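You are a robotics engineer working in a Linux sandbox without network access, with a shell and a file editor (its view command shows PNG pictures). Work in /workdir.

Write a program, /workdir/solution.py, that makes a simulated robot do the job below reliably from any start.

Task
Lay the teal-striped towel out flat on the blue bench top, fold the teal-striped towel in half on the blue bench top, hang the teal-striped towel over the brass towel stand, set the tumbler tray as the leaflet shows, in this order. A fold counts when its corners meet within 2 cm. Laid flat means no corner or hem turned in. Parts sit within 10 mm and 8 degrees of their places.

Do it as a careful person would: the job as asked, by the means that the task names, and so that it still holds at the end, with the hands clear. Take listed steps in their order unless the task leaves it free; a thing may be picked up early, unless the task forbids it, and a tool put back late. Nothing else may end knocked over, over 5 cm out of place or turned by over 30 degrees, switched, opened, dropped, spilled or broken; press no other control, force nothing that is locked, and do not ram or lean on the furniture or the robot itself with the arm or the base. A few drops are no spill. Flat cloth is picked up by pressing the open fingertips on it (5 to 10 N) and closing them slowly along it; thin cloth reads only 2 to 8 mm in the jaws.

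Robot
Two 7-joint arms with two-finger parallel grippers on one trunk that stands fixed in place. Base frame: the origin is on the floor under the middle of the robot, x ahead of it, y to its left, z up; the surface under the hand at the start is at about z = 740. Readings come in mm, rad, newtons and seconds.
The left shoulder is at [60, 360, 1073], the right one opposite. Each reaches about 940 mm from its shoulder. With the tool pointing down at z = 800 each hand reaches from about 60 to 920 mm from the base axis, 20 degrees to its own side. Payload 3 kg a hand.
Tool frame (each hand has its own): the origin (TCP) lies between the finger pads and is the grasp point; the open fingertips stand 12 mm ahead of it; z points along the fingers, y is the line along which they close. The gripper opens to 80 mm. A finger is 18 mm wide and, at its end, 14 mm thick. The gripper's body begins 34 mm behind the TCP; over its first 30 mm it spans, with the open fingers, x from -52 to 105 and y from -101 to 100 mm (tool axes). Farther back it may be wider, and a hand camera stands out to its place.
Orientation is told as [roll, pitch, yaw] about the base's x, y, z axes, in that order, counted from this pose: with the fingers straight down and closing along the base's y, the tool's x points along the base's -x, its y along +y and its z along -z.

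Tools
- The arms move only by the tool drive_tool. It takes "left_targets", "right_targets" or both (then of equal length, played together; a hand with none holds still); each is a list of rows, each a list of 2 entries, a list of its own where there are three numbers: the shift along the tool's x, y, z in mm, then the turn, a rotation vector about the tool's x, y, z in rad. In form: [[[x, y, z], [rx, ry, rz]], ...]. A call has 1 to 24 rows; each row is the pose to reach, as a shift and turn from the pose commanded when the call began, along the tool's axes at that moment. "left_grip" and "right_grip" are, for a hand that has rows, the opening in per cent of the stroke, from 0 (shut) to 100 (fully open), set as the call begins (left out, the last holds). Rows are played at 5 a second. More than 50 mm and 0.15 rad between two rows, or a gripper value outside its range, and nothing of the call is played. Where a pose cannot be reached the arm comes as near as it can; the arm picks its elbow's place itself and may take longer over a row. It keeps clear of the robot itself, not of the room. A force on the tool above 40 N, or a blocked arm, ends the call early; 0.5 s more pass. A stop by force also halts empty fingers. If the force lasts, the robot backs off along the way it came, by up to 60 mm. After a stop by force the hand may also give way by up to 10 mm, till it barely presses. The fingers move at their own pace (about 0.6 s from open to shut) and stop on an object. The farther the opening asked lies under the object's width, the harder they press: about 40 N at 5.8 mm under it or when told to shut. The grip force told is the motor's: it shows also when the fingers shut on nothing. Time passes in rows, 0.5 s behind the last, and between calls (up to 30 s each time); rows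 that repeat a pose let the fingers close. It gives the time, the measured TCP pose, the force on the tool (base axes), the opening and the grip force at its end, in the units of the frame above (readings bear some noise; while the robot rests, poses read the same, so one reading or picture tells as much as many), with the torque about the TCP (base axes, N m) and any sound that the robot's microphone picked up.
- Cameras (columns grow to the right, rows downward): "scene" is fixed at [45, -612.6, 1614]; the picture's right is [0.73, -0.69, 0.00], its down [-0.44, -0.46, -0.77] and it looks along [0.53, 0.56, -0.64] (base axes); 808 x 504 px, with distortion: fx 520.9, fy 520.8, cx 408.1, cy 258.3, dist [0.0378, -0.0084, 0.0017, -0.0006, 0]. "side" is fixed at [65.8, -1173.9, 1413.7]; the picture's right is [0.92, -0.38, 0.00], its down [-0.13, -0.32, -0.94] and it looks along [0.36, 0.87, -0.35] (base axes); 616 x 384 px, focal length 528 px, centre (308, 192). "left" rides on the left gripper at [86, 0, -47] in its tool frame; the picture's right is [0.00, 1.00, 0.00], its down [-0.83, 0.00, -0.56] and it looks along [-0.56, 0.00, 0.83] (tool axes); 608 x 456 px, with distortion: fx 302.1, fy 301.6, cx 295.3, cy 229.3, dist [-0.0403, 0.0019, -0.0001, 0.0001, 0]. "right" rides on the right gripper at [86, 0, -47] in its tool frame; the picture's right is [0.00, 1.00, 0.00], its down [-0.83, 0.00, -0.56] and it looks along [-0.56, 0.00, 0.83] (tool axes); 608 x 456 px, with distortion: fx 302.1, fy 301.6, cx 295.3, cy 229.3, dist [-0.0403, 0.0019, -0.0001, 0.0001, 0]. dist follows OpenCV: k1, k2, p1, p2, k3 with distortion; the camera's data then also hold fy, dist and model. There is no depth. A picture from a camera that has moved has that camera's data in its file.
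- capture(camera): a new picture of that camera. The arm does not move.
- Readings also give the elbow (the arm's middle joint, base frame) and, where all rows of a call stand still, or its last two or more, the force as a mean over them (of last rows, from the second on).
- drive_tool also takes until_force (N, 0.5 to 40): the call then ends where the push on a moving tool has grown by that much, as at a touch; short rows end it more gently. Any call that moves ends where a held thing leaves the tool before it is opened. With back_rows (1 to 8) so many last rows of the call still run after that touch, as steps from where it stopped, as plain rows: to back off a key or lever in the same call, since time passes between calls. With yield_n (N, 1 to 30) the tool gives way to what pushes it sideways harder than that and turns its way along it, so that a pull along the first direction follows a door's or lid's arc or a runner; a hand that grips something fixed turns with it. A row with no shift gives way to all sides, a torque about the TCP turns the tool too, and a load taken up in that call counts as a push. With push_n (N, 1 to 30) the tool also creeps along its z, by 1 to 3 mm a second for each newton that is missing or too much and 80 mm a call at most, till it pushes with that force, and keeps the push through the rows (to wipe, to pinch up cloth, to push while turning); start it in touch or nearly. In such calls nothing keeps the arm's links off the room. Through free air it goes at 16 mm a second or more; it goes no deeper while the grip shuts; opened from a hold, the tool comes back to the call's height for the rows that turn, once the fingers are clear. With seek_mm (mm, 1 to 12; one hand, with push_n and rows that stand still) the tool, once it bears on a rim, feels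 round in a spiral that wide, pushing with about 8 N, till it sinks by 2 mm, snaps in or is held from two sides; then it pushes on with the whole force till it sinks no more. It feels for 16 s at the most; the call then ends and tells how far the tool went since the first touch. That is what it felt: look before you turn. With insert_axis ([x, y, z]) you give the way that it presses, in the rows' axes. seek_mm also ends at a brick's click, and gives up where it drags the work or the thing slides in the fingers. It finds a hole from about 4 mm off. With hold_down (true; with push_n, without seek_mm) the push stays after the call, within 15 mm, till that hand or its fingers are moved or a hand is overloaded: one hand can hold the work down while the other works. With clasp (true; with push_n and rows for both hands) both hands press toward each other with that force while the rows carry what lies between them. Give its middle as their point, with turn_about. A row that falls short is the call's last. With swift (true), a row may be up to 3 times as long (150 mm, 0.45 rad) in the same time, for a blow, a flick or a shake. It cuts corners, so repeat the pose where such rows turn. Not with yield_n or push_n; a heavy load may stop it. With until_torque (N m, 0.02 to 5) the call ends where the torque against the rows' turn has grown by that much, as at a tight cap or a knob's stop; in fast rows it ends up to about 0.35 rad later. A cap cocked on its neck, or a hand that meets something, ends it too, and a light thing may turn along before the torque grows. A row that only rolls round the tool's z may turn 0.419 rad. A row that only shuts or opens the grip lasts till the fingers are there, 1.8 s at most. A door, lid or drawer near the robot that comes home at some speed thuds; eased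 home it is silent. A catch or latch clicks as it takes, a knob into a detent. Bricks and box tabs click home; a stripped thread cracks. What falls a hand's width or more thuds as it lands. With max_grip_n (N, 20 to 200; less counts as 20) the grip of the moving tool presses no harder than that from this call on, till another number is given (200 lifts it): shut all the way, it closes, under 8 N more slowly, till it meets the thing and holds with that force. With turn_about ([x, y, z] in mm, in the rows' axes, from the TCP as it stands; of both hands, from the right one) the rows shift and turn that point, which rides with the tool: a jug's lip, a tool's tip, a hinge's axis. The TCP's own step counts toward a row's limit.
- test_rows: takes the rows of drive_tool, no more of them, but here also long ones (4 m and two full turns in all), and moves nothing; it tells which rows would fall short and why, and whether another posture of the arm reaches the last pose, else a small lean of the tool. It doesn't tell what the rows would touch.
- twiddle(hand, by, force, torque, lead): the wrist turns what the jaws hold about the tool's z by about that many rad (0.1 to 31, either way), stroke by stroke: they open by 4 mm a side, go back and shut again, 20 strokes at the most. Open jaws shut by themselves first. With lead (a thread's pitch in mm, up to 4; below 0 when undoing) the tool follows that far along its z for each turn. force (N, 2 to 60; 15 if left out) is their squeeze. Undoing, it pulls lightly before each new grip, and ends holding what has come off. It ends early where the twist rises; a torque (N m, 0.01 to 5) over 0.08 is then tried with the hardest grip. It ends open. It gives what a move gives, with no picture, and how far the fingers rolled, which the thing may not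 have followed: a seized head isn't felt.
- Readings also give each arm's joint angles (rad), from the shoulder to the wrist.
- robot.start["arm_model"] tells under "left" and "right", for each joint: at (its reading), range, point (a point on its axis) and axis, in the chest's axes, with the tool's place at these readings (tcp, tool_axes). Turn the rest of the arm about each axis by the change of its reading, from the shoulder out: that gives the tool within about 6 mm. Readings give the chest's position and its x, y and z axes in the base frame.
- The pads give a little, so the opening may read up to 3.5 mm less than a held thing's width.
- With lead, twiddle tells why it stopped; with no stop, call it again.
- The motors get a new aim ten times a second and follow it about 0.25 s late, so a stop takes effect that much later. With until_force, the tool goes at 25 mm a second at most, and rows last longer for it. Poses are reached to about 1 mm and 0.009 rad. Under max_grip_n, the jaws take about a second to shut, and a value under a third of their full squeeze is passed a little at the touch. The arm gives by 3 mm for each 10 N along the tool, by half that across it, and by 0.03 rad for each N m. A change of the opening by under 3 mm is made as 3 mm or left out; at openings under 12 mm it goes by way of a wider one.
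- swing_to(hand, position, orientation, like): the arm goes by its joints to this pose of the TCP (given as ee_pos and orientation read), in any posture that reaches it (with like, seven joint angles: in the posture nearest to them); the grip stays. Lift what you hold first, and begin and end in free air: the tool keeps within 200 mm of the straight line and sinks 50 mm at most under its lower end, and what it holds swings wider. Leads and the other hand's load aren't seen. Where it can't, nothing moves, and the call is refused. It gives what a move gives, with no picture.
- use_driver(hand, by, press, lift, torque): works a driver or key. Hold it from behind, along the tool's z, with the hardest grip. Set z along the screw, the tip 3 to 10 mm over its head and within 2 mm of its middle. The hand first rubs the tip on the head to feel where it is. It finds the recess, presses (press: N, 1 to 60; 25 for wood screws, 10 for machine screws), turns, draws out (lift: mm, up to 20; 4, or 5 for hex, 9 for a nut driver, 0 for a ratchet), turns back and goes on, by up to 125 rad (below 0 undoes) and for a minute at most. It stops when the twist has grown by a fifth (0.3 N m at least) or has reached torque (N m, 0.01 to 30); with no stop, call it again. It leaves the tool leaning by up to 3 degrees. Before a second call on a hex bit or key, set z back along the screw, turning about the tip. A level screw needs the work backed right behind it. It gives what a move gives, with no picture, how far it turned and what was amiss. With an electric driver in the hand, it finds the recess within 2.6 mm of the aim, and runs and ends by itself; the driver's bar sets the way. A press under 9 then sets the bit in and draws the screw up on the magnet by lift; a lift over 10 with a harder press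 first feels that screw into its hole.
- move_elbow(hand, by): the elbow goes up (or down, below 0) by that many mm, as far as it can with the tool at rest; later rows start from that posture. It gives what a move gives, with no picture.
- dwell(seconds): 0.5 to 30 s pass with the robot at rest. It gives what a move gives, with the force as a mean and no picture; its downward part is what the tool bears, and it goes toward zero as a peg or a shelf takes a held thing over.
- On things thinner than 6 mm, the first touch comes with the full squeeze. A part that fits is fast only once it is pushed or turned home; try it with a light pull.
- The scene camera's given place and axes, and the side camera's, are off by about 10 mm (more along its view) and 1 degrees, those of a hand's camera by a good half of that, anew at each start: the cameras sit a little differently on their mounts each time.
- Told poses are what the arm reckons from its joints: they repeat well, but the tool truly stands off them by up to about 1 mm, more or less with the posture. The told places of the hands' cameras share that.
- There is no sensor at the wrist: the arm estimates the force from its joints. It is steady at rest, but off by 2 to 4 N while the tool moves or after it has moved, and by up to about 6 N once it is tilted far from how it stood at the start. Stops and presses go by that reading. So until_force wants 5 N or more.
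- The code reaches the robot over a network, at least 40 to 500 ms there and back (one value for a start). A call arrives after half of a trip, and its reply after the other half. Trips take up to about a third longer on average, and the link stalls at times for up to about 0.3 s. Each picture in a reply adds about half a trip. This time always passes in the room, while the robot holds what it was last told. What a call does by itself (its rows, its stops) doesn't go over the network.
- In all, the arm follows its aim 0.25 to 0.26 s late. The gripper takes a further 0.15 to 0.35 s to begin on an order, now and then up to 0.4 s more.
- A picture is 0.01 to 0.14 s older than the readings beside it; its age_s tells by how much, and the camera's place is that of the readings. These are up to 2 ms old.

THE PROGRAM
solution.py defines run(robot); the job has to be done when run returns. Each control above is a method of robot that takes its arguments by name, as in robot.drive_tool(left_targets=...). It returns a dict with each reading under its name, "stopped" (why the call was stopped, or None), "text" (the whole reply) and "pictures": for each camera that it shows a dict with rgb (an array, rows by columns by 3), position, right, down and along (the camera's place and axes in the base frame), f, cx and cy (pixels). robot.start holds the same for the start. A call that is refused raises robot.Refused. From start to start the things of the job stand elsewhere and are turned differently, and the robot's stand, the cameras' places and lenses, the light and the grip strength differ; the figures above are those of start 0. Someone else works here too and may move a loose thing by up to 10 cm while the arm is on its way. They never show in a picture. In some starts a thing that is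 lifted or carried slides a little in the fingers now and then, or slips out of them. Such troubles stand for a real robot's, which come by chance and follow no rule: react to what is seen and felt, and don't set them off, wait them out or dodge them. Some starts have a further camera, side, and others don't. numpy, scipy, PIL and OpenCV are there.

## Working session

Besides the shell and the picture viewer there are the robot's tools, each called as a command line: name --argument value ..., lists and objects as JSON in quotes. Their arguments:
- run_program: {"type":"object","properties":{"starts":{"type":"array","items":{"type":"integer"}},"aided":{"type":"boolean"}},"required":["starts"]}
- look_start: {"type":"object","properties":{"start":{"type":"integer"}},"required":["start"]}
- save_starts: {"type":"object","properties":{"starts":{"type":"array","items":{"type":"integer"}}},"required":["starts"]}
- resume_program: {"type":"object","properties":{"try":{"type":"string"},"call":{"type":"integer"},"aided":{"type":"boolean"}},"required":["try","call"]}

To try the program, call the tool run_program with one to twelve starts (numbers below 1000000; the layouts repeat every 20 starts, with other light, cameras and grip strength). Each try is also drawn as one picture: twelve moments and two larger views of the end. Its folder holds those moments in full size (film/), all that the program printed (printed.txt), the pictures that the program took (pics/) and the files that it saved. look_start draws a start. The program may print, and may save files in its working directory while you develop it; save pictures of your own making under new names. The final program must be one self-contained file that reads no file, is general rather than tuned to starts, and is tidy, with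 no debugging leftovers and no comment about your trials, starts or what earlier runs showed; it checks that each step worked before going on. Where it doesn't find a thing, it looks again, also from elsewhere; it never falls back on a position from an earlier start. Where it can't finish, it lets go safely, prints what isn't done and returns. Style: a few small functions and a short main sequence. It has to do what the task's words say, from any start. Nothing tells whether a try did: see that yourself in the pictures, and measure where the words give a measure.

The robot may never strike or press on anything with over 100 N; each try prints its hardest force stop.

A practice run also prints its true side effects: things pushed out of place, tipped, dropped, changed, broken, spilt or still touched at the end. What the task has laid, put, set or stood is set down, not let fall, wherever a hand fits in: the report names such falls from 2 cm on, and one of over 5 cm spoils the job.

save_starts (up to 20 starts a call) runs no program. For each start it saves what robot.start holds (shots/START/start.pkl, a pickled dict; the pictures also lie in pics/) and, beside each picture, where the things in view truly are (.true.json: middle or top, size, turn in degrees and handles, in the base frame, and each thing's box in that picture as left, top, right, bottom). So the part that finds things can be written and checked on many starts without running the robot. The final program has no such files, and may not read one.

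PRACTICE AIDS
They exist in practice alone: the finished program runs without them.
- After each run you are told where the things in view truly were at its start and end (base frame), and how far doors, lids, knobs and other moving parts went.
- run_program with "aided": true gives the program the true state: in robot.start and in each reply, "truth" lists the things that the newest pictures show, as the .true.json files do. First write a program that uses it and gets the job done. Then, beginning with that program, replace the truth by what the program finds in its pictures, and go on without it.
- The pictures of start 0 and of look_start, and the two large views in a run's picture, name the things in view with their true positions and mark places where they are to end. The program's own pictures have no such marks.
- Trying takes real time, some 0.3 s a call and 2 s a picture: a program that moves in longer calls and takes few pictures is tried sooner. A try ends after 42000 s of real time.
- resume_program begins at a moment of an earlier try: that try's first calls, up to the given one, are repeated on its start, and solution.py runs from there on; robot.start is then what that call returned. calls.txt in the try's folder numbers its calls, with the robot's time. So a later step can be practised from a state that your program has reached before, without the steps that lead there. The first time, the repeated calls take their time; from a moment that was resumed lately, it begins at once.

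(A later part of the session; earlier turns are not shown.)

```bash
cd /workdir && cat src/p1.py src/p2.py
```

```text
"""Lay a towel flat, fold it, hang it over its stand, then set the tumbler tray.

Lengths are in mm and angles in degrees, in the base frame. A hand's pose is
[x, y, z, roll, pitch, yaw]; the place of a thing on the bench is [x, y, yaw].
"""
import itertools
from collections import namedtuple
from contextlib import suppress

import cv2
import numpy as np
from scipy.ndimage import maximum_filter1d
from scipy.optimize import least_squares
from scipy.spatial.distance import cdist
from scipy.spatial.transform import Rotation

HANDS = ("left", "right")
SIDE, OTHER = {"left": 1, "right": -1}, {"left": "right", "right": "left"}
SHOULDER = {"left": np.array([60, 360, 1073]), "right": np.array([60, -360, 1073])}
UPPER_ARM, FOREARM = 327, 393
MID_YAW = {"left": -65, "right": 65}       # middle of each wrist's travel
CAMERA = np.array([86, 0, -47])            # hand camera in the tool frame
CAMERA_TILT = 34                           # between its view and the fingers

BENCH = 740
CLOTH = BENCH + 4
TOWEL_LENGTH, TOWEL_WIDTH = 480, 298
INSET = 20                                 # a corner is pinched this far inside both edges
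CREASE_INSET = 42                          # the folded towel is pinched this far from its crease
RAIL, RAIL_LENGTH = BENCH + 213, 360
LEAFLET_SLOPE, LEAFLET_HEIGHT = np.tan(np.radians(30)), 262
TRAY_FLOOR, RING_OFFSET = BENCH + 6, 47    # the rings lie this far from the tray's middle
MAT_RADIUS, MAT_TOP = 38, TRAY_FLOOR + 6
MAT_CENTRE, SLOTS = BENCH + 44, (22, -22)  # where the mats stand in their rack
GLASS_HEIGHT = 85


class Setback(Exception):
    """A step did not come out as it should."""


class OutOfReach(Setback):
    """An arm cannot get where it is needed."""


# ------------------------------------------------------------------ geometry

def unit(yaw):
    return np.array([np.cos(np.radians(yaw)), np.sin(np.radians(yaw))])


def bearing(vector):
    return np.degrees(np.arctan2(vector[1], vector[0]))


def apart(first, second):
    """The distance between two spots, places or poses as seen from above."""
    return np.hypot(first[0] - second[0], first[1] - second[1])


def wrap(angle, middle=0, period=360):
    return (angle - middle + period / 2) % period - period / 2 + middle


def ramp(value, low, high):
    return np.clip((value - low) / (high - low), 0, 1)


def lattice(*ticks):
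    return np.array(list(itertools.product(*ticks)), float)


def rod(start, end, count):
    return np.linspace(start, end, count)


def ring(radius, z, angles=range(0, 360, 20)):
    return np.array([[*(radius * unit(angle)), z] for angle in angles])


def put(points, places):
    """Points of a thing's own frame in the base frame, for one place or many."""
    x, y, yaw = np.moveaxis(np.asarray(places, float)[..., None], -2, 0)
    u, v, z = np.asarray(points, float).T
    cos, sin = np.cos(np.radians(yaw)), np.sin(np.radians(yaw))
    return np.stack(np.broadcast_arrays(x + u * cos - v * sin, y + u * sin + v * cos, z), -1)


def axes_of(pose):
    turn = Rotation.from_euler("xyz", np.asarray(pose)[..., 3:], degrees=True)
    return turn.as_matrix() @ np.diag([-1, 1, -1])


def hand_pose(xy, z, yaw, pitch=0, roll=0):
    return np.array([xy[0], xy[1], z, roll, pitch, yaw], float)


def shifted(pose, dx=0, dy=0, dz=0):
    return np.add(pose, [dx, dy, dz, 0, 0, 0])


def backed_off(pose, distance):
    return shifted(pose, *(-distance * axes_of(pose)[:, 2]))


def viewpoint(xy, distance, yaw=0, tilt=5, aside=0):
    """The hand's pose from which its camera sees a spot of the bench, `tilt` off the vertical
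    and `aside` off the picture's middle, away from the fingers."""
    pose = hand_pose(xy, BENCH, yaw, CAMERA_TILT - aside - tilt)
    ahead, across = unit(CAMERA_TILT - aside)
    return shifted(pose, *(-axes_of(pose) @ (CAMERA + distance * np.array([-across, 0, ahead]))))


# ------------------------------------------------------------------ pictures

class View:
    """A hand camera's picture, with the correction of that camera's mount."""

    def __init__(self, picture, mount=np.zeros(6)):
        told = np.column_stack([picture[key] for key in ("right", "down", "along")])
        self.origin = picture["position"] + told @ mount[3:]
        self.axes = told @ Rotation.from_rotvec(mount[:3]).as_matrix()
        self.lens = np.array([[picture["f"], 0, picture["cx"]],
                              [0, picture.get("fy", picture["f"]), picture["cy"]], [0, 0, 1]])
        self.dist = np.array(picture.get("dist", np.zeros(5)), float)
        self.rgb = np.asarray(picture["rgb"])
        self.maps = {}

    def pixels(self, points):
        x, y, z = np.moveaxis((points - self.origin) @ self.axes, -1, 0)
        x, y = x / np.maximum(z, 1), y / np.maximum(z, 1)
        r2 = np.minimum(x * x + y * y, 3)
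        gain = 1 + self.dist[0] * r2 + self.dist[1] * r2 * r2
        return np.stack([x * gain, y * gain], -1) * np.diag(self.lens)[:2] + self.lens[:2, 2]

    def rays(self, pixels):
        """Unit directions in the camera's own axes."""
        flat = cv2.undistortPoints(pixels.reshape(-1, 1, 2), self.lens, self.dist)[:, 0]
        rays = np.column_stack([flat, np.ones(len(flat))])
        return rays / np.linalg.norm(rays, axis=1, keepdims=True)

    def read(self, image, points):
        """The image's values where the points appear; NaN outside the picture."""
        pixels = self.pixels(points).astype(np.float32).reshape(-1, 2)
        rows = np.resize(pixels, (len(pixels) // 1000 + 1, 1000, 2))
        values = cv2.remap(image, rows, None, cv2.INTER_LINEAR, borderValue=(np.nan,) * 3)
        return values.reshape(-1, *image.shape[2:])[:len(pixels)].reshape(
            points.shape[:-1] + image.shape[2:])

    def logs(self):
        return np.log(cv2.GaussianBlur(self.rgb.astype(np.float32), (0, 0), 0.7) + 2)

    def classify(self, tint, pose, opening):
        """Rate each pixel from 0 to 1 for each material, by its colour against the bench's."""
        logs = self.logs()
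        red, blue = (logs[..., c] - logs[..., 1] - tint[c] for c in (0, 2))
        bench = ramp(np.hypot(red, blue), 0.09, 0.04)
        light = logs[..., 1] - np.median(logs[..., 1][bench >= min(1, bench.max())])
        white = ramp(light + 1.5 * np.clip(red - blue, 0, 0.2), 0.35, 0.55) * ramp(blue, -0.35, -0.25)
        glare = ramp(logs[..., 1], np.log(240), np.log(252)) * ramp(blue, -0.35, -0.25)
        teal = ramp(red - 0.8 * blue, -0.05, -0.25) * ramp(logs[..., 0], np.log(245), np.log(215))
        darker = cv2.morphologyEx(logs[..., 0], cv2.MORPH_BLACKHAT, np.ones((41, 41)))
        warm = ramp(red, 0.12, 0.22) * ramp(blue, -0.25, -0.4)
        mat = warm * ramp(blue, -0.65, -0.95)
        tray = ramp(red, 0.03, 0.07) * ramp(red - blue, 0.45, 0.35) * ramp(light, 0.3, 0.1)
        maps = {"bench": bench * ramp(light, 0.5, 0.35), "teal": teal, "warm": warm,
                "stripe": ramp(red - 0.8 * blue, 0.12, -0.05) * ramp(darker, 0.03, 0.15),
                "striped": cv2.dilate(teal, np.ones((21, 21))),
                "cloth": np.minimum(white + glare + teal, 1),
                "brass": warm * ramp(red, 0.45, 0.35),
                "green": ramp(blue, -0.08, -0.2) * ramp(red, 0.04, -0.04) * (1 - teal),
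                "brown": ramp(red, 0.15, 0.35) * ramp(red + blue, -0.12, 0.02),
                "mat": mat, "tray": tray, "tray or mat": np.maximum(tray, mat)}
        hidden = np.zeros(light.shape, np.float32)
        for side in (1, -1):
            finger = [[x, side * (opening / 2 + y), z] for x in (-12, 12)
                      for y, z in ((-4, 14), (17, 14), (-4, -12), (17, -4), (8, -34), (46, -34))]
            outline = self.pixels(pose[:3] + finger @ axes_of(pose).T).astype(np.int32)
            cv2.fillConvexPoly(hidden, cv2.convexHull(outline), np.nan)
        self.maps = {name: (cv2.GaussianBlur(image, (0, 0), 0.7) + hidden).astype(np.float32)
                     for name, image in maps.items()}
        return self


def bench_tint(views):
    """Log colour of the bench against its green: the bluest wide area in one camera's pictures."""
    spots = lattice(range(250, 900, 10), range(-600, 500, 10), [BENCH])
    colours = np.concatenate([view.read(view.logs(), spots) for view in views])
    colours = (colours - colours[:, 1:2])[~np.isnan(colours[:, 0])]
    blueness = colours[:, 2] - colours[:, 0]
    return np.median(colours[abs(blueness - np.percentile(blueness, 85)) < 0.06], axis=0)


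def match_features(views):
    """Features seen in two views: the two views' numbers and the ray in each."""
    found = []
    for view in views:
        grey = cv2.cvtColor(view.rgb, cv2.COLOR_RGB2GRAY)
        keys, looks = cv2.SIFT_create(1200, contrastThreshold=0.015).detectAndCompute(grey, None)
        found.append((view.rays(cv2.KeyPoint_convert(keys) - 0.25), looks))
    pairs = [(i, j, found[i][0][best.queryIdx], found[j][0][best.trainIdx])
             for i, j in itertools.combinations(range(len(views)), 2)
             for best, second in cv2.BFMatcher().knnMatch(found[i][1], found[j][1], k=2)
             if best.distance < 0.8 * second.distance]
    return [np.array(column) for column in zip(*pairs)]


def calibrate(shots):
    """The mounts that make the matched rays of (hand, picture) shots meet, and where they meet."""
    first, second, ray_a, ray_b = match_features([View(picture) for _, picture in shots])
    spread = np.tile(np.repeat([0.01, 7], 3), 2)

    def meet(guess):
        mounts = dict(zip(HANDS, (guess * spread).reshape(2, 6)))
        views = [View(picture, mounts[hand]) for hand, picture in shots]
        axes, origins = np.array([v.axes for v in views]), np.array([v.origin for v in views])
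        a, b = np.einsum("nij,nj->ni", axes[first], ray_a), np.einsum("nij,nj->ni", axes[second], ray_b)
        base, normal = origins[second] - origins[first], np.cross(a, b)
        size = np.linalg.norm(normal, axis=1)
        s, t = ((np.cross(base, ray) * normal).sum(1) / size ** 2 for ray in (b, a))
        miss = views[0].lens[0, 0] * (base * normal).sum(1) / size / np.hypot(s, t)
        sound = (size > 0.1) & (np.minimum(s, t) > 200) & (np.minimum(s, t) < 1600)
        return miss, sound, origins[first] + a * s[:, None], mounts

    guess = np.zeros(12)
    for gate, scale in ((15, 3), (4, 0.5), (1.5, 0.5)):
        miss, sound = meet(guess)[:2]
        keep = sound & (abs(miss) < gate)
        guess = least_squares(lambda g: np.r_[meet(g)[0][keep] / scale, g], guess, loss="soft_l1").x
    points, mounts = meet(guess)[2:]
    return mounts, points[keep]


# ------------------------------------------------------------ finding things

# A model has a landmark, which must show its material, and cues: each is a material,
# points of the thing that show it and points beside the thing that do not.
Model = namedtuple("Model", "material landmark cues")
Match = namedtuple("Match", "place score")


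def glass_radius(from_mouth):
    return np.interp(from_mouth, [0, GLASS_HEIGHT], [29.5, 23.7])


def glass_points(margin=0):
    return np.concatenate([ring(glass_radius(z) + margin, BENCH + z) for z in (2, 42, 84)])


def glass_model(colour):
    return Model(colour, [0, 0, BENCH + 42], [(colour, glass_points(-3), None)])


def outline_cue(colour, silhouette):
    return colour, np.r_[silhouette(-2), silhouette(-6)], np.r_[silhouette(2), silhouette(6)]


def standing_model(colour, z):
    """The outline of a glass that stands mouth down at a height, seen along its x."""
    def silhouette(margin):
        sides = [ring(glass_radius(up) + margin, z + up, (-90, 90)) for up in range(25, 80, 10)]
        return np.concatenate([ring(glass_radius(85) + margin, z + 85, range(-90, 91, 10)), *sides])
    return Model(colour, [0, 0, z + 85], [outline_cue(colour, silhouette)])


def lying_model(colour):
    """The outline of a glass that lies with its mouth toward its x, seen from above."""
    def silhouette(margin):
        sides = [[GLASS_HEIGHT / 2 - up, side * (glass_radius(up) + margin), BENCH + glass_radius(up)]
                 for up in range(5, 85, 5) for side in (1, -1)]
        ends = lattice(np.array([1, -1]) * (GLASS_HEIGHT / 2 + 2 * margin), range(-18, 19, 6), [BENCH + 27])
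        return np.r_[sides, ends]
    return Model(colour, [0, 0, BENCH + 27], [outline_cue(colour, silhouette)])


def mat_arcs(slots, *radii):
    return np.array([[r * c, slot, MAT_CENTRE + r * s] for slot in slots for r in radii
                     for c, s in map(unit, range(0, 181, 18))]).reshape(-1, 3)


def rack_model(slots):
    return Model("warm", [0, 0, BENCH + 20], [("mat", mat_arcs(slots, 27, 31, 35), mat_arcs(slots, 39, 43))])


def rim_model():
    """A standing mat, seen edge on."""
    return Model("mat", [0, 0, MAT_CENTRE + 36], [("mat", mat_arcs((-2, 0, 2), 36), mat_arcs((-7, -5, 5, 7), 36))])


def mat_model(z):
    return Model("mat", [0, 0, z], [("mat", np.r_[ring(31, z), ring(35, z)], np.r_[ring(39, z), ring(43, z)])])


def outline(half_x, half_y, z, count=10):
    corners = [[half_x * i, half_y * j, z] for i, j in ((1, 1), (-1, 1), (-1, -1), (1, -1), (1, 1))]
    return np.concatenate([rod(a, b, count) for a, b in zip(corners, corners[1:])])


def tray_model():
    def rims(z, *margins):
        return np.concatenate([outline(100 + m, 53 + m, z) for m in margins])
    return Model("tray or mat", [0, 0, TRAY_FLOOR], [("tray", rims(BENCH + 7, -2, -8), rims(BENCH + 4, 3, 9))])


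def stand_points(count):
    ends = [[-RAIL_LENGTH / 2, 0, RAIL], [RAIL_LENGTH / 2, 0, RAIL]]
    return np.concatenate([rod(*ends, count)] + [rod(end, [*end[:2], BENCH + 5], count) for end in ends])


def stand_model():
    skin = np.concatenate([stand_points(10) + offset for offset in 4 * np.r_[np.eye(3), -np.eye(3)]])
    return Model("brass", [0, 0, RAIL], [("brass", skin, None)])


def patch(side, along, across=(3, 9, 16), z=CLOTH):
    """Points of the towel, given from a corner along its long edge and across, in the frame
    of that corner's pinch point: x runs in along the long edge, the hem toward y * side."""
    return (lattice(along, across, [z]) - [INSET, INSET, 0]) * [1, side, 1]


def stripe_cue(side, across):
    return "stripe", patch(side, (19, 22, 42, 63, 73), across), patch(side, (5, 11, 29, 35, 51), across)


def edge_cues(side, size=1, z=CLOTH):
    along, across = size * np.array([6, 14, 24, 34, 46]), size * np.array([4, 9, 14])
    return [("cloth", patch(side, (4, 9), across, z), patch(side, (-4, -9), across, z)),
            ("cloth", patch(side, along, (3, 7), z), patch(side, along, (-3, -7), z))]


def corner_model(side, size=1):
    """A corner that lies flat."""
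    stripes = stripe_cue(side, size * np.array([3, 9, 16]))
    return Model("teal", patch(side, [68], [10])[0], edge_cues(side, size) + [stripes])


def upper_model(side):
    """An upper corner of the fold, whose hem may be rippled where it was held."""
    across = (4, 14, 30, 50, 70)
    hem = "cloth", patch(side, (4, 9), across), patch(side, (-4, -9), across)
< truncated lines 341-375 >
...views, material, put(points, places)).mean(-1)
    contrasts = [level(material, on) - level(material, off) for material, on, off in cues]
    return (np.mean(contrasts, axis=0) + np.min(contrasts, axis=0)) / 2


def refine(views, cues, place, turn):
    steps = lattice((0, -1, 1), (0, -1, 1), (0, -1, 1)) * [3, 3, turn]
    for shrink in 0.85 ** np.arange(16):
        trials = place + steps * shrink
        scores = score(views, cues, trials)
        place = trials[scores.argmax()]
    return Match(place, scores.max())


def search(views, model, spots, yaws=(0,), count=1):
    """The best matches of a model whose landmark is at one of the spots, best first."""
    there = shown(views, model.material, np.column_stack([spots, np.full(len(spots), model.landmark[2])]))
    spots = spots[np.argsort(-there)[:min((there > 0.4).sum(), 2500)]]
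    if not len(spots):
        return [Match(np.zeros(3), 0)]
    places = [np.column_stack([spots - put([model.landmark], [0, 0, yaw])[0, :2], np.full(len(spots), yaw)])
              for yaw in yaws]
    scores = np.concatenate([score(views, model.cues, part) for part in places])
    places, matches = np.concatenate(places), []
    for _ in range(count):
        place = places[scores.argmax()]
        matches.append(refine(views, model.cues, place, np.ptp(yaws) / len(yaws) / 2))
        scores[np.linalg.norm(places[:, :2] - place[:2], axis=1) < 50] = -1
    return sorted(matches, key=lambda match: -match.score)


def around(xy, span, step=3):
    ticks = np.arange(-span, span + 1, step)
    return lattice(ticks, ticks) + xy[:2]


def locate(views, model, guess, span, turn=0):
    """The best match within `span` and `turn` of a guessed place."""
    landmark = put([model.landmark], guess)[0]
    return search(views, model, around(landmark, span), guess[2] + np.linspace(-turn, turn, turn // 4 + 1))[0]


def find_front(views):
    """x of the bench's front edge."""
    xs = np.arange(120, 620, 2)
    spots = lattice(xs, range(-550, 400, 10), [BENCH]).reshape(len(xs), -1, 3)
    blue = np.median(shown(views, "bench", spots), axis=1)
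    return xs[np.argmax(blue > 0.3)]


def find_leaflet(points, front):
    """The middle of the leaflet's lower edge with the way it faces, and its half width."""
    points = points[(points[:, 0] > front + 280) & (abs(points[:, 2] - BENCH - 140) < 125)]
    best = np.zeros(len(points), bool)
    for yaw in np.arange(-40, 40, 0.5):
        depth = points[:, :2] @ unit(yaw) - (points[:, 2] - BENCH) * LEAFLET_SLOPE
        near = abs(depth[:, None] - depth[::5]) < 4
        on = near[:, near.sum(0).argmax()]
        if on.sum() > best.sum():
            best, facing, distance = on, yaw, np.median(depth[on])
    if best.sum() < 30:
        raise Setback("the leaflet was not found")
    low, high = np.percentile(points[best, :2] @ unit(facing + 90), [1, 99])
    middle = distance * unit(facing) + (low + high) / 2 * unit(facing + 90)
    return np.array([*middle, facing]), (high - low) / 2 + 30


# ------------------------------------------------------------------ the robot

def hand_boxes(opening):
    """Boxes in the tool frame round the fingers, their links, body, camera, handle and wrist."""
    half = opening / 2
    return np.array([[[-10, -half - 15, -10], [10, half + 15, 12]],
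                     [[-12, -half - 35, -34], [12, half + 35, -10]],
                     [[-52, -101, -110], [35, 101, -34]],
                     [[35, -22, -72], [108, 22, -30]],
                     [[-92, -25, -150], [0, 25, -100]],
                     [[-60, -60, -270], [60, 60, -110]]])


def gripper_points(pose):
    """Points of a gripper's body and camera."""
    points = np.concatenate([lattice(*np.linspace(*box, 4).T) for box in hand_boxes(0)[2:4]])
    return pose[:3] + points @ axes_of(pose).T


PARKED = {hand: hand_pose([420, 450 * SIDE[hand]], BENCH + 380, MID_YAW[hand] / 2) for hand in HANDS}
EASY_POSTURE = [0, -0.3, 0, 2.2, 0, 1.4, 0]
LOAD = np.array([[-34, -34, -72], [34, 34, 22]])      # round a mat or glass in the fingers


def box_distance(points, low, high):
    """From each point to a box; below zero inside it."""
    beyond = np.maximum(low - points, points - high)
    return np.linalg.norm(np.maximum(beyond, 0), axis=-1) + np.minimum(beyond.max(-1), 0)


def wrist_spots(hand, poses):
    """The wrist lies off the hand's axis, toward the forearm. Gives where that is if the forearm
    comes straight from the shoulder, and where if it comes from a raised elbow."""
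    along = axes_of(poses)[..., 2]
    wrist = flange = poses[:, :3] - 207 * along

    def toward(points):
        across = np.cross(along, np.cross(points - flange, along))
        return flange + 88 * across / np.linalg.norm(across, axis=1, keepdims=True)
    for _ in range(4):
        back = (SHOULDER[hand] - wrist).T
        span = np.linalg.norm(back, axis=0)
        bend = np.arccos(np.minimum((span ** 2 + FOREARM ** 2 - UPPER_ARM ** 2) / (2 * FOREARM * span), 1))
        level, up = FOREARM * unit(np.degrees(np.arcsin(back[2] / span) + bend) + 12)
        wrist = toward(wrist + np.column_stack([*level * unit(bearing(back)), up]))
    return toward(SHOULDER[hand]), wrist


def between(waypoints, step=45, turn=7.5):
    """Poses that lead through the waypoints, for one hand or for both, in small enough steps."""
    poses = []
    for start, end in zip(waypoints, waypoints[1:]):
        change = (end - start).reshape(-1, 6)
        count = max(np.linalg.norm(change[:, :3], axis=1).max() / step, abs(change[:, 3:]).sum(1).max() / turn)
        poses.extend(np.linspace(start, end, int(np.ceil(count)) + 1)[1:])
    return np.array(poses or waypoints[-1:])


def rows_from(start, poses):
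    axes = axes_of(start)
    turns = Rotation.from_matrix(axes.T @ axes_of(poses)).as_rotvec()
    return np.stack([(poses[:, :3] - start[:3]) @ axes, turns], 1).tolist()


class Cell:
    """The robot, with what it has found out about its cameras and the bench."""

    def __init__(self, robot):
        self.robot, self.state = robot, dict(robot.start)
        self.mounts, self.tints = {}, {}
        self.shapes = {name: thing.shape for name, thing in THINGS.items()}
        self.shapes["mat"] = ring(MAT_RADIUS, BENCH + 6)
        self.places, self.bodies = {}, {}
        self.front, self.towel, self.lower_corners = None, None, None
        self.load, self.taken_at, self.pinching = None, None, set()
        self.setbacks, self.touch_ups, self.lifts = 0, 0, []

    def pose(self, hand):
        roll, pitch, yaw = np.degrees(self.state[hand + "_orientation"])
        return np.array([*self.state[hand + "_ee_pos"], roll, pitch, wrap(yaw, MID_YAW[hand])])

    def poses(self, names=HANDS):
        return np.array([self.pose(hand) for hand in names])

    def width(self, hand):
        return self.state[hand + "_width"]

    def picture(self, hand):
        return self.robot.capture(camera=hand)["pictures"][hand]

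    def look(self, hand):
        view = View(self.picture(hand), self.mounts[hand])
        return view.classify(self.tints[hand], self.pose(hand), self.width(hand))

    def note(self, name, place):
        self.places[name], self.bodies[name] = place, put(self.shapes[name], place)

    def obstacles(self, without=()):
        return np.concatenate([body for name, body in self.bodies.items() if name not in without])

    def clearance(self, hand, poses, opening, without=()):
        """The least room that the hand and its load have at any of these poses: from the things
        on the bench, from the other gripper, from the pose where the elbow is fully bent and from
        the space low behind the rail, where the forearm would lie on the stand."""
        points, boxes, poses = self.obstacles(without), hand_boxes(opening), np.reshape(poses, (-1, 6))
        wrists = wrist_spots(hand, poses)
        least = min(cdist(points, np.concatenate(wrists)).min() - 85,
                    (cdist([SHOULDER[hand]], wrists[0]).min() - 195) / 2,
                    (self.places["stand"][1] - wrists[0][poses[:, 2] < RAIL - 40, 1]).min(initial=60))
        if "gripper" not in without:
            points = np.r_[points, gripper_points(self.pose(OTHER[hand]))]
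        for pose, axes in zip(poses, axes_of(poses)):
            near = points[np.linalg.norm(points - pose[:3], axis=1) < 340] - pose[:3]
            least = box_distance((near @ axes)[:, None], boxes[:, 0], boxes[:, 1]).min(initial=least)
            if self.load and hand == "right" and self.width(hand) < 65:   # not a mat that is held flat
                least = box_distance(near, *LOAD).min(initial=least)
        return least

    def reaches(self, paths):
        """Whether the hands can follow these waypoints from where they are."""
        poses = between([self.poses(paths), *np.stack(list(paths.values()), 1)], step=1000, turn=100)
        return "short" not in self.robot.test_rows(**self.rows(paths, poses))["text"]

    def rows(self, names, poses):
        return {hand + "_targets": rows_from(self.pose(hand), poses[:, i]) for i, hand in enumerate(names)}

    def move(self, paths, opening=None, step=45, hold=0, **options):
        """Lead hands through their waypoints, {hand: poses}; tells whether a touch ended it."""
        poses = between([self.poses(paths), *np.stack(list(paths.values()), 1)], step)
        poses = np.concatenate([poses, poses[-1:].repeat(hold, 0)])
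        if opening is not None:
            options.update({hand + "_grip": opening / 0.8 for hand in paths})
        for part in np.array_split(poses, -(-len(poses) // 22)):
            catch_up = between([self.poses(paths), part[0]], 48, 8)
            if len(catch_up) > 3:
                break
            self.state.update(self.robot.drive_tool(**self.rows(paths, np.r_[catch_up, part[1:]]), **options))
            stopped = self.state["stopped"]
            if stopped and "until_force" in options and ("as was asked" in stopped or "its limit" in stopped):
                return True
            if stopped:
                raise Setback(stopped)
        missed = np.linalg.norm((self.poses(paths) - poses[-1])[:, :3], axis=1).max()
        if missed > 10 and "push_n" not in options:
            raise OutOfReach("an arm did not reach its pose")
        return False

    def grip(self, hand, opening, hold=2, **options):
        self.move({hand: [self.pose(hand)]}, opening, hold=hold, **options)

    def route(self, hand, poses):
        """The lowest clear way to the first of these poses from which the arm can follow the rest."""
        start, goal = self.pose(hand), poses[0]

        def via(pose, height, out=0):
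            radial = pose[:2] - SHOULDER[hand][:2]
            outward = max(out - np.linalg.norm(radial), 0) * unit(bearing(radial))
            return shifted(pose, *outward, max(height - pose[2], 0))
        middle = (start + goal) / 2
        routes = [[via(start, height, out), via(middle, height, 1.1 * out), via(goal, height, out), goal]
                  for height in (BENCH + 50, BENCH + 180, BENCH + 260, BENCH + 340) for out in (0, 360)]
        opening = self.width(hand)
        ends = max(self.clearance(hand, [start, goal], opening) - 2, -5)
        rooms = np.array([self.clearance(hand, between([start, *route], 25), opening) for route in routes])
        order = np.argsort(-np.minimum(rooms, min(25, ends)), kind="stable")
        return next((routes[i] for i in order[rooms[order] >= min(5, ends)][:3]
                     if self.reaches({hand: routes[i] + list(poses[1:])})), None)

    def swing(self, hand, pose):
        """Go to a pose by the joints, into the arm's easy posture."""
        with suppress(self.robot.Refused):
            self.state.update(self.robot.swing_to(hand=hand, position=pose[:3].tolist(), like=EASY_POSTURE,
                                                  orientation=np.radians(pose[3:]).tolist()))

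    def raise_elbow(self, hand):
        """Bring back an elbow that has swung out sideways, with the hand at rest."""
        elbow, tool = (self.state[hand + part] - SHOULDER[hand] for part in ("_elbow", "_ee_pos"))
        if abs(elbow[:2] @ unit(bearing(tool) + 90)) > 110:
            with suppress(self.robot.Refused):
                self.state.update(self.robot.move_elbow(hand=hand, by=300))

    def relax(self, hand):
        """Untwist the upper arm of a free hand."""
        if abs(self.state[hand + "_joint angles"][2]) > 0.7:
            self.swing(hand, self.pose(hand))

    def unwind(self, hand):
        """Raise the hand, if need be round the other arm or by a swing, and park the arm in its easy posture."""
        pose = self.pose(hand)
        height = max(pose[2], BENCH + 340)
        ways = [[shifted(pose, 0, aside * SIDE[hand], dz) for dz in (0, height - pose[2])] for aside in (0, 60, 120)]
        clear = [way for way in ways[1:] if self.clearance(hand, between([pose, *way], 25), 80, ["gripper"]) > 5]
        with suppress(Setback):
            self.move({hand: next((way for way in ways[:1] + clear if self.reaches({hand: way})), ways[0])})
        if BENCH + 90 < self.pose(hand)[2] < BENCH + 200:
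            self.swing(hand, hand_pose(pose, height, pose[5]))
        if self.pose(hand)[2] > BENCH + 200:
            self.swing(hand, PARKED[hand])

    def go(self, hand, ways, opening, what, without=(), enough=15):
        """Of several lists of waypoints, take the first that has room and is in reach, and travel
        to its beginning. If the arm's posture is in the way, unwind it and try once more."""
        routes, laden = {}, self.load and hand == "right"

        def usable(way):
            routes[hand] = self.route(hand, way)
            return routes[hand]
        for last in (False, True):
            try:
                way = choose(ways, lambda way: self.clearance(hand, between(way, 25), opening, without),
                             usable, what, enough)
                self.move({hand: routes[hand]}, None if laden else opening, 25 if laden else 45)
                if last or len(way) == 1 or self.reaches({hand: way[1:]}):
                    return way
                ways = [other for other in ways if other is not way] or ways
            except OutOfReach:
                if last:
                    raise
            self.unwind(hand)

    def park(self, hand, dy=0):
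        self.go(hand, [[shifted(PARKED[hand], dy=dy)]], 80, "park")
        self.relax(hand)


def choose(options, room, usable, what, enough=15, least=3):
    """The first usable option with enough room; failing that, the usable one with the most."""
    tight = []
    for option in options:
        space = room(option)
        if space >= enough and usable(option):
            return option
        if least <= space < enough:
            tight.append((-space, len(tight), option))
    for _, _, option in sorted(tight):
        if usable(option):
            return option
    raise OutOfReach("there is no room to " + what)
```

```bash
cd /workdir && cat src/p7.py && cat src/t_drop2.py && cat src/dev.py && cat tmp/su.py && ls runs | tail -15
```

```text
# -------------------------------------------------------------------- the job

def put_back(cell):
    """After a setback: set down what the right hand still holds, if possible where it stood,
    or note where it fell."""
    if cell.width("right") > 2:
        with suppress(Setback):
            return set_down(cell, [cell.taken_at], 72)
    pose = cell.pose("right")
    cell.note(cell.load, pose[[0, 1, 5]])
    cell.load = None
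    if cell.width("right") > 2:
        cell.move({"right": [shifted(pose, dz=BENCH - pose[2])]}, step=5, until_force=6)


def let_go(cell):
    cell.state.update(cell.robot.dwell(seconds=2))  # fingers that have lost their hold shut meanwhile
    with suppress(Setback):
        put_back(cell) if cell.load else lay_down(cell)
    for hand in HANDS:
        if cell.pose(hand)[2] < HOVER - 40 or hand in cell.pinching:
            with suppress(Setback):
                open_and_rise(cell, min(cell.width(hand) + 22, 80), hand)
    cell.pinching.clear()
    if apart(*cell.poses()) < 200:         # either arm may be in the other's way
        for hand in HANDS:
            cell.unwind(hand)


def persist(cell, step, *args, tries=10, setbacks=5):
    """Repeat a step until it tells that its work is done."""
    reason, most = "it kept coming out wrong", cell.setbacks + setbacks
    for _ in range(tries):
        try:
            if step(cell, *args):
                return
        except (Setback, cell.robot.Refused) as setback:
            FAILED(cell, setback)
            reason, cell.setbacks = setback, cell.setbacks + 1
            let_go(cell)
            if cell.setbacks >= most:
                break
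    raise Setback(reason)


def towel_steps(cell):
    """If a later step spoils the towel's shape, all three begin anew."""
    cell.lower_corners = None
    persist(cell, flat_step, tries=20)
    CHECKPOINT(cell, "flat")
    persist(cell, fold_step, setbacks=3)
    CHECKPOINT(cell, "fold")
    persist(cell, hang_step, tries=5, setbacks=3)
    CHECKPOINT(cell, "hang")
    return True


def set_tray(cell):
    """A mat in each ring, the green glass on the left one and the brown glass on the right."""
    for side, filled in ((-1, []), (1, [-1])):
        cell.touch_ups = 0
        persist(cell, mat_step, side, filled, tries=14, setbacks=7)
    cell.bodies["rack"] = put(rack_shape(()), cell.places["rack"])
    with suppress(Setback):                # the brown glass may have to make room first
        persist(cell, glass_step, "green", 1)
    persist(cell, glass_step, "brown", -1)
    persist(cell, glass_step, "green", 1)


def run(robot):
    cell = Cell(robot)
    to_do = ["lay the towel flat, fold it and hang it", "set the tumbler tray"]
    try:
        persist(cell, survey)
        CHECKPOINT(cell, "survey")
        persist(cell, towel_steps, tries=5, setbacks=40)
        to_do.pop(0)
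        cell.park("left")
        set_tray(cell)
        to_do.pop(0)
        if not hangs(cell):
            to_do.append("hang the towel")
            raise Setback("it has slid off the rail")
        print("The job is done.")
    except Setback as reason:
        let_go(cell)
        print("Not done: %s (%s)." % ("; ".join(to_do), reason))
import os, re
N = int(re.findall(r'start(\d+)', os.getcwd())[-1]); rng = np.random.default_rng(N)
for n in 'pick_up set_down slide stand_up'.split(): traced(n)
_find = find; FINDS = open('finds.txt', 'w')
def find(cell, name, models, span, taken=()):
    t0 = cell.state['time_s']; r = _find(cell, name, models, span, taken)
    if name in ('green', 'brown'):
        T = [t for t in TRUTH[0] if 'glass' in str(t.get('name', t))]
        t = min(T, key=lambda t: apart(t['centre'], cell.places[name])) if T else None
        print(json.dumps(dict(t0=t0, t=cell.state['time_s'], name=name, model=int(r[0]), place=cell.places[name].tolist(), truth=t)), file=FINDS, flush=True)
        if t and ((t['centre'][2] < 778) != (r[0] == 0) or apart(t['centre'], cell.places[name]) > 9): tell(cell, 'WRONG', name, r[0], cell.places[name], t['centre'])
    return r
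TRUTH = [[]]
def picture(self, hand):
    r = self.robot.capture(camera=hand); TRUTH[0] = r.get('truth') or []
    return r['pictures'][hand]
Cell.picture = picture
class Dropped(BaseException): pass
_set_down = set_down; LEFT = {'green': 3, 'brown': 3}; HOME = {}
def set_down(cell, poses, opening):
    name = cell.load
    if opening == 72 and len(poses) > 1 and LEFT.get(name):
        LEFT[name] -= 1; p = cell.pose('right'); HOME.setdefault(name, p.copy()); q = HOME[name].copy()
        q[:2] += rng.uniform(0, 0.3) * (poses[0] - q)[:2]; q[2] = 860; d = unit(rng.uniform(0, 360)); q[3:5] = [38 * d[0], 15 + 38 * d[1]]
        try: cell.go('right', [[shifted(q, dz=dz)] for dz in (0, 15, 30)], 80, 'drop')
        except Setback: cell.go('right', [[HOME[name]]], 80, 'drop')
        cell.grip('right', 80); cell.move({'right': [shifted(cell.pose('right'), dz=80), hand_pose(poses[0], 950, 30, 15)]}); cell.grip('right', 0)
        raise Dropped
    return _set_down(cell, poses, opening)
def run(robot):
    cell = make_cell(robot)
    try:
        survey(cell); dump(cell, 'survey'); S = cell.places['stand']
        pinch_loose(cell, 'left', Grasp(tip_model(1), find_corner(overview(cell, cell.towel), tip_model, NEAR_LEFT, cell.towel).place, 0))
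        with suppress(Setback):
            cell.move({'left': [backed_off(cell.pose('left'), 90), hand_pose([S[0] - 80, S[1] - 250], 1250, -90, -20), hand_pose([S[0] - 40, S[1] + 120], 1200, -90), hand_pose([S[0] - 40, S[1] + 200], 1080, -90)]})
        cell.grip('left', 80); cell.pinching.clear(); cell.park('left')
        for side, filled in ((-1, []), (1, [-1])): persist(cell, mat_step, side, filled, tries=14, setbacks=7)
        cell.bodies['rack'] = put(rack_shape(()), cell.places['rack'])
        for colour, side in (('green', 1), ('brown', -1), ('green', 1)):
            while True:
                try: persist(cell, glass_step, colour, side); tell(cell, colour, 'set'); break
                except Dropped: tell(cell, 'dropped', colour); let_go(cell)
                except Setback: tell(cell, 'GAVE UP', colour); LEFT[colour] = 0; break
    except Exception as e:
        failed(cell, e); tell(cell, 'FAILED')


# ---- dev
import time, pickle, traceback, json
JOINTS = open('joints.txt', 'w')
np.set_printoptions(precision=0, suppress=True, linewidth=200)
LOG = open('log.txt', 'w')
def say(cell, *a):
    print('[%5.1f]' % cell.state['time_s'], *a, file=LOG, flush=True)
def tell(cell, *a):
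    say(cell, *a); print('[%5.1f]' % cell.state['time_s'], *a)
DEBUG = say
def truth(cell, rep):
    for t in rep.get('truth') or []:
        if 'own_corners' in t: say(cell, 'TRUTH', t['own_corners'], t['lies_open'], t['top_z'])
def snap(cell, *cams):
    for c in cams:
        if c == 'side' and 'side' not in cell.cams: c = 'scene'
        truth(cell, cell.robot.capture(camera=c))
def traced(name, before=(), after=(), show=True):
    f = globals()[name]
    def g(cell, *a, **k):
        snap(cell, *before); t = time.process_time()
        r = f(cell, *a, **k)
        if show: say(cell, name, *[x for x in a if isinstance(x, str)], '' if r is None or isinstance(r, (View, dict)) else r, 'L', cell.pose('left'), cell.width('left'), 'R', cell.pose('right'), cell.width('right'), 'cpu %.1f' % (time.process_time() - t))
        snap(cell, *[a[0] if c == 'hand' else c for c in after])
        return r
    globals()[name] = g
_locate = locate
def locate(views, model, guess, span, turn=0):
    m = _locate(views, model, guess, span, turn); print('    locate', model.material, np.array(guess), span, '->', np.array2string(m.place, precision=1), '%.2f' % m.score, file=LOG, flush=True); return m
def dump(cell, tag, **extra):
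    pickle.dump(dict(mounts=cell.mounts, tints=cell.tints, places=cell.places, bodies=cell.bodies, front=cell.front, towel=cell.towel, shapes=cell.shapes, **extra), open(tag + '.pkl', 'wb'))
    say(cell, 'CHECKPOINT', tag)
class Spy:
    def __init__(self, robot): self._r = robot; self.start = robot.start; self.Refused = robot.Refused
    def __getattr__(self, n):
        f = getattr(self._r, n)
        def g(**k):
            r = f(**k)
            if n == 'test_rows' and 'short' in r['text']: print('    no reach:', r['text'][:260].replace('\n', ' '), file=LOG, flush=True)
            if n == 'drive_tool' and (r['stopped'] or 'sound' in r['text'].lower() or 'heard' in r['text'].lower()): print('    [%.1f] stop/sound:' % r['time_s'], r['stopped'], [l for l in r['text'].split('\n') if 'sound' in l.lower() or 'heard' in l.lower()], file=LOG, flush=True)
            if n in ('drive_tool', 'move_elbow', 'swing_to', 'dwell'):
                where = '>'.join(f.name for f in traceback.extract_stack() if f.filename.endswith('solution.py') and f.name not in ('g', 'run', 'persist', 'towel_steps', 'set_tray', 'move'))
                odd = [l for l in r['text'].split('\n') if not l.startswith(('time_s', 'left_', 'right_', 'chest', 'stops so far', 'stopped in', 'left joints allow', 'right joints allow')) and l.strip()]
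                print(json.dumps(dict(t=r['time_s'], n=n, where=where, odd=odd, **{h: [np.array(r[h + p]).tolist() for p in ('_joint angles', '_ee_pos', '_orientation', '_elbow')] for h in HANDS})), file=JOINTS, flush=True)
                if odd: print('    [%.1f] ODD' % r['time_s'], where, odd, file=LOG, flush=True)
                if any('lean' in l for l in odd): print('[%.1f] LEANT' % r['time_s'], where, odd)
            if n in ('drive_tool', 'move_elbow', 'swing_to'):
                for h in HANDS:
                    e, t = np.array(r[h + '_elbow']) - SHOULDER[h], np.array(r[h + '_ee_pos']) - SHOULDER[h]
                    off = e[:2] @ unit(bearing(t) + 90)
                    if POSTURE[0] or abs(off) > 130 and (h + '_targets' in k or k.get('hand') == h): print('    [%.1f] posture' % r['time_s'], n[:4], h, np.array(r[h + '_ee_pos']), np.degrees(r[h + '_orientation']), 'off %.0f' % off, np.round(r[h + '_joint angles'], 1).tolist(), file=LOG, flush=True)
            if r.get('time_s', 0) > LIMIT[0]: raise RuntimeError('dev time limit')
            return r
        return g
POSTURE, LIMIT = [0], [1500]
def make_cell(robot):
    cell = Cell(Spy(robot)); cell.cams = list(robot.start.get('pictures', {}))
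    return cell
def failed(cell, e):
    tb = [f.name for f in traceback.extract_tb(e.__traceback__) if f.name != 'g']
    tell(cell, 'SETBACK', str(e)[:120], '>'.join(tb[1:])); say(cell, traceback.format_exc()); snap(cell, 'side', 'left', 'right')
_search = search
def search(views, model, spots, yaws=(0,), count=1):
    m = _search(views, model, spots, yaws, count)
    if len(yaws) == 24: print('    search', model.material, '->', np.array2string(m[0].place, precision=1), '%.2f' % m[0].score, file=LOG, flush=True)
    return m
def restore(robot, f):
    cell = make_cell(robot); d = pickle.load(open(f, 'rb')) if isinstance(f, str) else f
    for k in 'mounts tints places bodies front shapes towel'.split():
        if k in d: setattr(cell, k, d[k])
    cell.shapes['tray'] = tray_shape(); cell.note('tray', cell.places['tray']); cell.shapes.setdefault('mat', ring(MAT_RADIUS, BENCH + 6)); cell.cams = ['side']
    return cell, d
FAILED = failed
def CHECKPOINT(cell, tag):
    dump(cell, tag); snap(cell, 'side')
_init = Cell.__init__
def _spy_init(self, robot):
    _init(self, robot if isinstance(robot, Spy) else Spy(robot)); self.cams = list(robot.start.get('pictures', {}))
Cell.__init__ = _spy_init
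_run = run
def run(robot):
    try: _run(robot)
    except Exception as e:
        print(traceback.format_exc(), file=LOG, flush=True); print('CRASH', repr(e)[:150], [(f.name, f.lineno) for f in traceback.extract_tb(e.__traceback__)][-4:])
def look_hem(cell):
    S = cell.places['stand']
    ways = [[shifted(viewpoint(S[:2], d, yaw, tilt), dz=120)] for tilt in (70, 60, 50) for d in (290, 260) for yaw in (-90, -70, -55)]
    try: cell.go('left', ways, 0, 'x', enough=30)
    except Setback as e: return say(cell, 'no hem look', e)
    v = cell.look('left')
    up, across = np.meshgrid(np.arange(240, 30, -.5), np.arange(190, -190, -.5), indexing='ij')
    P = put(np.column_stack([across.ravel(), 0 * up.ravel() + 15, BENCH + up.ravel()]), S).reshape(*up.shape, 3)
    cv2.imwrite('hem.png', np.nan_to_num(v.read(v.rgb.astype('f4'), P)).astype('u1')[..., ::-1])
    say(cell, 'hem look', cell.pose('left')); cell.park('left')
import sys,json,re,numpy as np
for a in sys.argv[1:]:
    r,t0,t1=a.split(':'); t0,t1=float(t0),float(t1); ev=[]
    for l in open(f'/workdir/runs/{r}/finds.txt'):
        d=json.loads(l); T=d['truth'] or {}; ev.append((d['t'],'find %s m%d %s true %s yaw %s tilt %s'%(d['name'],d['model'],np.round(d['place']).astype(int),T.get('centre'),T.get('yaw'),T.get('tilt'))))
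    for l in open(f'/workdir/runs/{r}/log.txt'):
        m=re.match(r'\[ *([\d.]+)\] (pick_up|set_down|SETBACK|dropped|slide)(.*)',l)
        if m: ev.append((float(m[1]),m[2]+re.sub(r' +',' ',re.sub(r' L \[.*R | cpu.*',' ',m[3]))[:90]))
    print('==',r)
    for t,s in sorted(ev):
        if t0<t<t1: print('%.0f'%t,s)
146_start1561
146_start1564
146_start1565
147_start1570
147_start1571
147_start1572
147_start1573
147_start1575
147_start1576
147_start1577
147_start1579
147_start1580
147_start1581
147_start1583
147_start1585
```

```bash
cd /workdir && for r in runs/147_*; do echo == $r; cat $r/printed.txt | cut -c1-140; done | head -200
```

```text
== runs/147_start1570
[143.8] SETBACK the fingers missed the green glass_step>pick_up
[194.5] dropped green
[238.7] dropped green
[302.4] WRONG green 1 [ 435. -318.   54.] [431.0, -309.0, 766.0]
[307.2] SETBACK the green glass has been moved glass_step
[393.0] dropped green
[405.0] WRONG green 0 [ 429. -426.  264.] [431.0, -417.0, 766.0]
[564.3] green set
[599.1] dropped brown
[733.4] dropped brown
[756.1] WRONG brown 1 [ 576. -559.   79.] [585.0, -556.0, 766.0]
[769.1] SETBACK the fingers missed the brown glass_step>pick_up
[895.3] dropped brown
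[1042.7] brown set
[1052.5] green set
== runs/147_start1571
[130.6] dropped green
[187.2] SETBACK the fingers missed the green glass_step>pick_up
[242.9] SETBACK an arm did not reach its pose glass_step>stand_up>open_and_rise>move
[270.1] SETBACK stopped in row 3 (right hand): the held thing left the tool; the commanded pose is now the measured one glass_step>pick_up>m
[304.4] dropped green
[416.6] SETBACK the fingers missed the green glass_step>pick_up
[452.5] dropped green
[593.2] green set
[620.6] dropped brown
[660.3] SETBACK stopped in row 4 (right hand): the held thing left the tool; the commanded pose is now the measured one glass_step>stand_up>
[725.0] SETBACK an arm did not reach its pose glass_step>stand_up>open_and_rise>move
[768.1] dropped brown
[791.3] SETBACK the brown was not found glass_step>find>find
[875.5] dropped brown
[963.4] SETBACK an arm did not reach its pose glass_step>stand_up>open_and_rise>move
[1014.1] brown set
[1025.7] green set
== runs/147_start1572
[133.4] dropped green
[254.2] dropped green
[347.6] dropped green
[371.5] SETBACK the green was not found glass_step>find>find
[705.6] GAVE UP green
[737.9] dropped brown
[781.6] dropped brown
[834.0] SETBACK an arm did not reach its pose glass_step>stand_up>open_and_rise>move
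[877.6] dropped brown
[929.1] brown set
[1256.1] GAVE UP green
== runs/147_start1573
[140.5] dropped green
[158.9] SETBACK there is no room to take the green glass_step>stand_up>hover_over>go>choose
[176.6] SETBACK there is no room to take the green glass_step>stand_up>hover_over>go>choose
[228.7] SETBACK an arm did not reach its pose glass_step>stand_up>open_and_rise>move
[253.7] WRONG green 0 [573. -48.  32.] [563.0, -54.0, 766.0]
[415.2] dropped green
[562.3] dropped green
[598.5] SETBACK the fingers missed the green glass_step>stand_up>pick_up
[633.6] SETBACK there is no room to take the green glass_step>stand_up>hover_over>go>choose
[772.9] green set
[802.8] dropped brown
[881.4] SETBACK an arm did not reach its pose glass_step>stand_up>open_and_rise>move
[927.3] dropped brown
[990.4] LEANT glass_step>stand_up>set_down>set_down ['the right forearm leant on something, up to 46 N', 'hardest press of base, trunk or ar
[990.4] SETBACK stopped in row 8 (right hand): the arm was blocked (forearm on something outside); the commanded pose is now the measure gla
[1129.7] dropped brown
[1205.6] SETBACK an arm did not reach its pose glass_step>stand_up>open_and_rise>move
[1266.4] brown set
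[1282.5] green set
== runs/147_start1575
[125.5] dropped green
[147.4] SETBACK the green was not found glass_step>find>find
[237.5] SETBACK an arm did not reach its pose glass_step>stand_up>open_and_rise>move
[278.3] dropped green
[318.6] dropped green
[413.6] green set
[442.4] dropped brown
[463.6] SETBACK there is no room to take the brown glass_step>hover_over>go>choose
[478.0] SETBACK there is no room to take the brown glass_step>hover_over>go>choose
[489.3] SETBACK there is no room to take the brown glass_step>hover_over>go>choose
[500.4] SETBACK there is no room to take the brown glass_step>hover_over>go>choose
[528.2] SETBACK there is no room to take the brown glass_step>hover_over>go>choose
[531.1] GAVE UP brown
[539.3] green set
== runs/147_start1576
[176.2] dropped green
[325.2] dropped green
[445.4] WRONG green 1 [ 478. -112.   62.] [488.0, -107.0, 766.0]
[460.2] SETBACK the fingers missed the green glass_step>pick_up
[749.2] GAVE UP green
[784.8] dropped brown
[878.4] dropped brown
[948.2] SETBACK an arm did not reach its pose glass_step>stand_up>open_and_rise>move
[999.7] dropped brown
[1046.8] SETBACK an arm did not reach its pose glass_step>stand_up>open_and_rise>move
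[1110.0] brown set
[1499.5] SETBACK dev time limit persist>glass_step>stand_up>pick_up>move
[1499.5] FAILED
== runs/147_start1577
[120.7] dropped green
[159.5] dropped green
[187.6] SETBACK the fingers missed the green glass_step>pick_up
[225.1] dropped green
[356.0] green set
[382.7] dropped brown
[406.0] SETBACK the brown was not found glass_step>find>find
[427.4] SETBACK the brown was not found glass_step>find>find
[448.0] SETBACK the brown was not found glass_step>find>find
[538.1] dropped brown
[626.2] dropped brown
[676.9] brown set
[683.6] green set
== runs/147_start1579
[128.2] dropped green
[229.1] dropped green
[340.6] dropped green
[356.7] WRONG green 0 [ 606. -594.  244.] [611.0, -587.0, 766.0]
[458.9] green set
[485.8] dropped brown
[648.1] dropped brown
[737.3] dropped brown
[768.5] SETBACK stopped in row 3 (right hand): the held thing left the tool; the commanded pose is now the measured one glass_step>stand_up>
[787.0] WRONG brown 1 [ 465. -428.   48.] [457.0, -419.0, 766.0]
[798.4] SETBACK the fingers missed the brown glass_step>pick_up
[1005.3] brown set
[1017.3] green set
== runs/147_start1580
[159.9] dropped green
[207.0] SETBACK an arm did not reach its pose glass_step>stand_up>pick_up>move
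[259.8] SETBACK an arm did not reach its pose glass_step>stand_up>pick_up>move
[322.2] SETBACK stopped in row 5 (right hand): the held thing left the tool; the commanded pose is now the measured one glass_step>stand_up>
[452.3] dropped green
[516.5] SETBACK the green glass has been moved glass_step
[577.8] SETBACK stopped in row 3 (right hand): the held thing left the tool; the commanded pose is now the measured one glass_step>pick_up>m
[669.3] SETBACK an arm did not reach its pose glass_step>stand_up>open_and_rise>move
[697.4] SETBACK stopped in row 3 (right hand): the held thing left the tool; the commanded pose is now the measured one glass_step>pick_up>m
[736.4] dropped green
[838.9] green set
[870.0] dropped brown
[920.6] dropped brown
[1012.3] dropped brown
[1060.6] SETBACK an arm did not reach its pose glass_step>stand_up>open_and_rise>move
[1105.7] brown set
[1121.2] green set
== runs/147_start1581
[132.8] dropped green
[163.7] SETBACK there is no room to take the green glass_step>stand_up>hover_over>go>choose
[173.6] WRONG green 1 [ 727. -317.  131.] [726.0, -316.0, 766.0]
[177.7] SETBACK the green glass has been moved glass_step
[195.1] SETBACK there is no room to take the green glass_step>stand_up>hover_over>go>choose
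[212.6] SETBACK there is no room to take the green glass_step>stand_up>hover_over>go>choose
[230.2] SETBACK there is no room to take the green glass_step>stand_up>hover_over>go>choose
[233.8] GAVE UP green
[270.2] dropped brown
[327.9] WRONG brown 1 [577. 106.  -4.] [583.0, 111.0, 766.0]
[337.2] SETBACK the fingers missed the brown glass_step>pick_up
[639.6] GAVE UP brown
[658.2] SETBACK there is no room to take the green glass_step>stand_up>hover_over>go>choose
[675.5] SETBACK there is no room to take the green glass_step>stand_up>hover_over>go>choose
[684.8] WRONG green 0 [ 781. -298.   93.] [781.0, -308.0, 766.0]
[691.5] SETBACK there is no room to take the green glass_step>stand_up>hover_over>go>choose
[715.1] SETBACK there is no room to take the green glass_step>stand_up>hover_over>go>choose
[731.0] SETBACK there is no room to take the green glass_step>stand_up>hover_over>go>choose
[734.6] GAVE UP green
== runs/147_start1583
[135.9] dropped green
[251.8] dropped green
[308.3] SETBACK the fingers missed the green glass_step>pick_up
[475.5] SETBACK stopped in row 4 (right hand): the held thing left the tool; the commanded pose is now the measured one glass_step>stand_up>
[509.1] SETBACK stopped in row 6 (right hand): the held thing left the tool; the commanded pose is now the measured one glass_step>stand_up>
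[591.4] dropped green
[687.0] SETBACK the fingers missed the green glass_step>pick_up
[744.9] green set
[777.1] dropped brown
[820.8] SETBACK stopped in row 4 (right hand): the held thing left the tool; the commanded pose is now the measured one glass_step>stand_up>
[1119.9] WRONG brown 0 [678. -57. 208.] [686.0, -53.0, 766.0]
[1160.3] GAVE UP brown
[1170.6] green set
== runs/147_start1585
[134.8] dropped green
[274.3] dropped green
[295.7] SETBACK the green glass has been moved glass_step
[422.6] dropped green
[480.7] green set
[518.2] dropped brown
[537.0] SETBACK there is no room to take the brown glass_step>hover_over>go>choose
[551.5] SETBACK there is no room to take the brown glass_step>hover_over>go>choose
[564.7] SETBACK there is no room to take the brown glass_step>hover_over>go>choose
[577.1] SETBACK there is no room to take the brown glass_step>hover_over>go>choose
[588.9] SETBACK there is no room to take the brown glass_step>hover_over>go>choose
[592.4] GAVE UP brown
[603.1] green set
```

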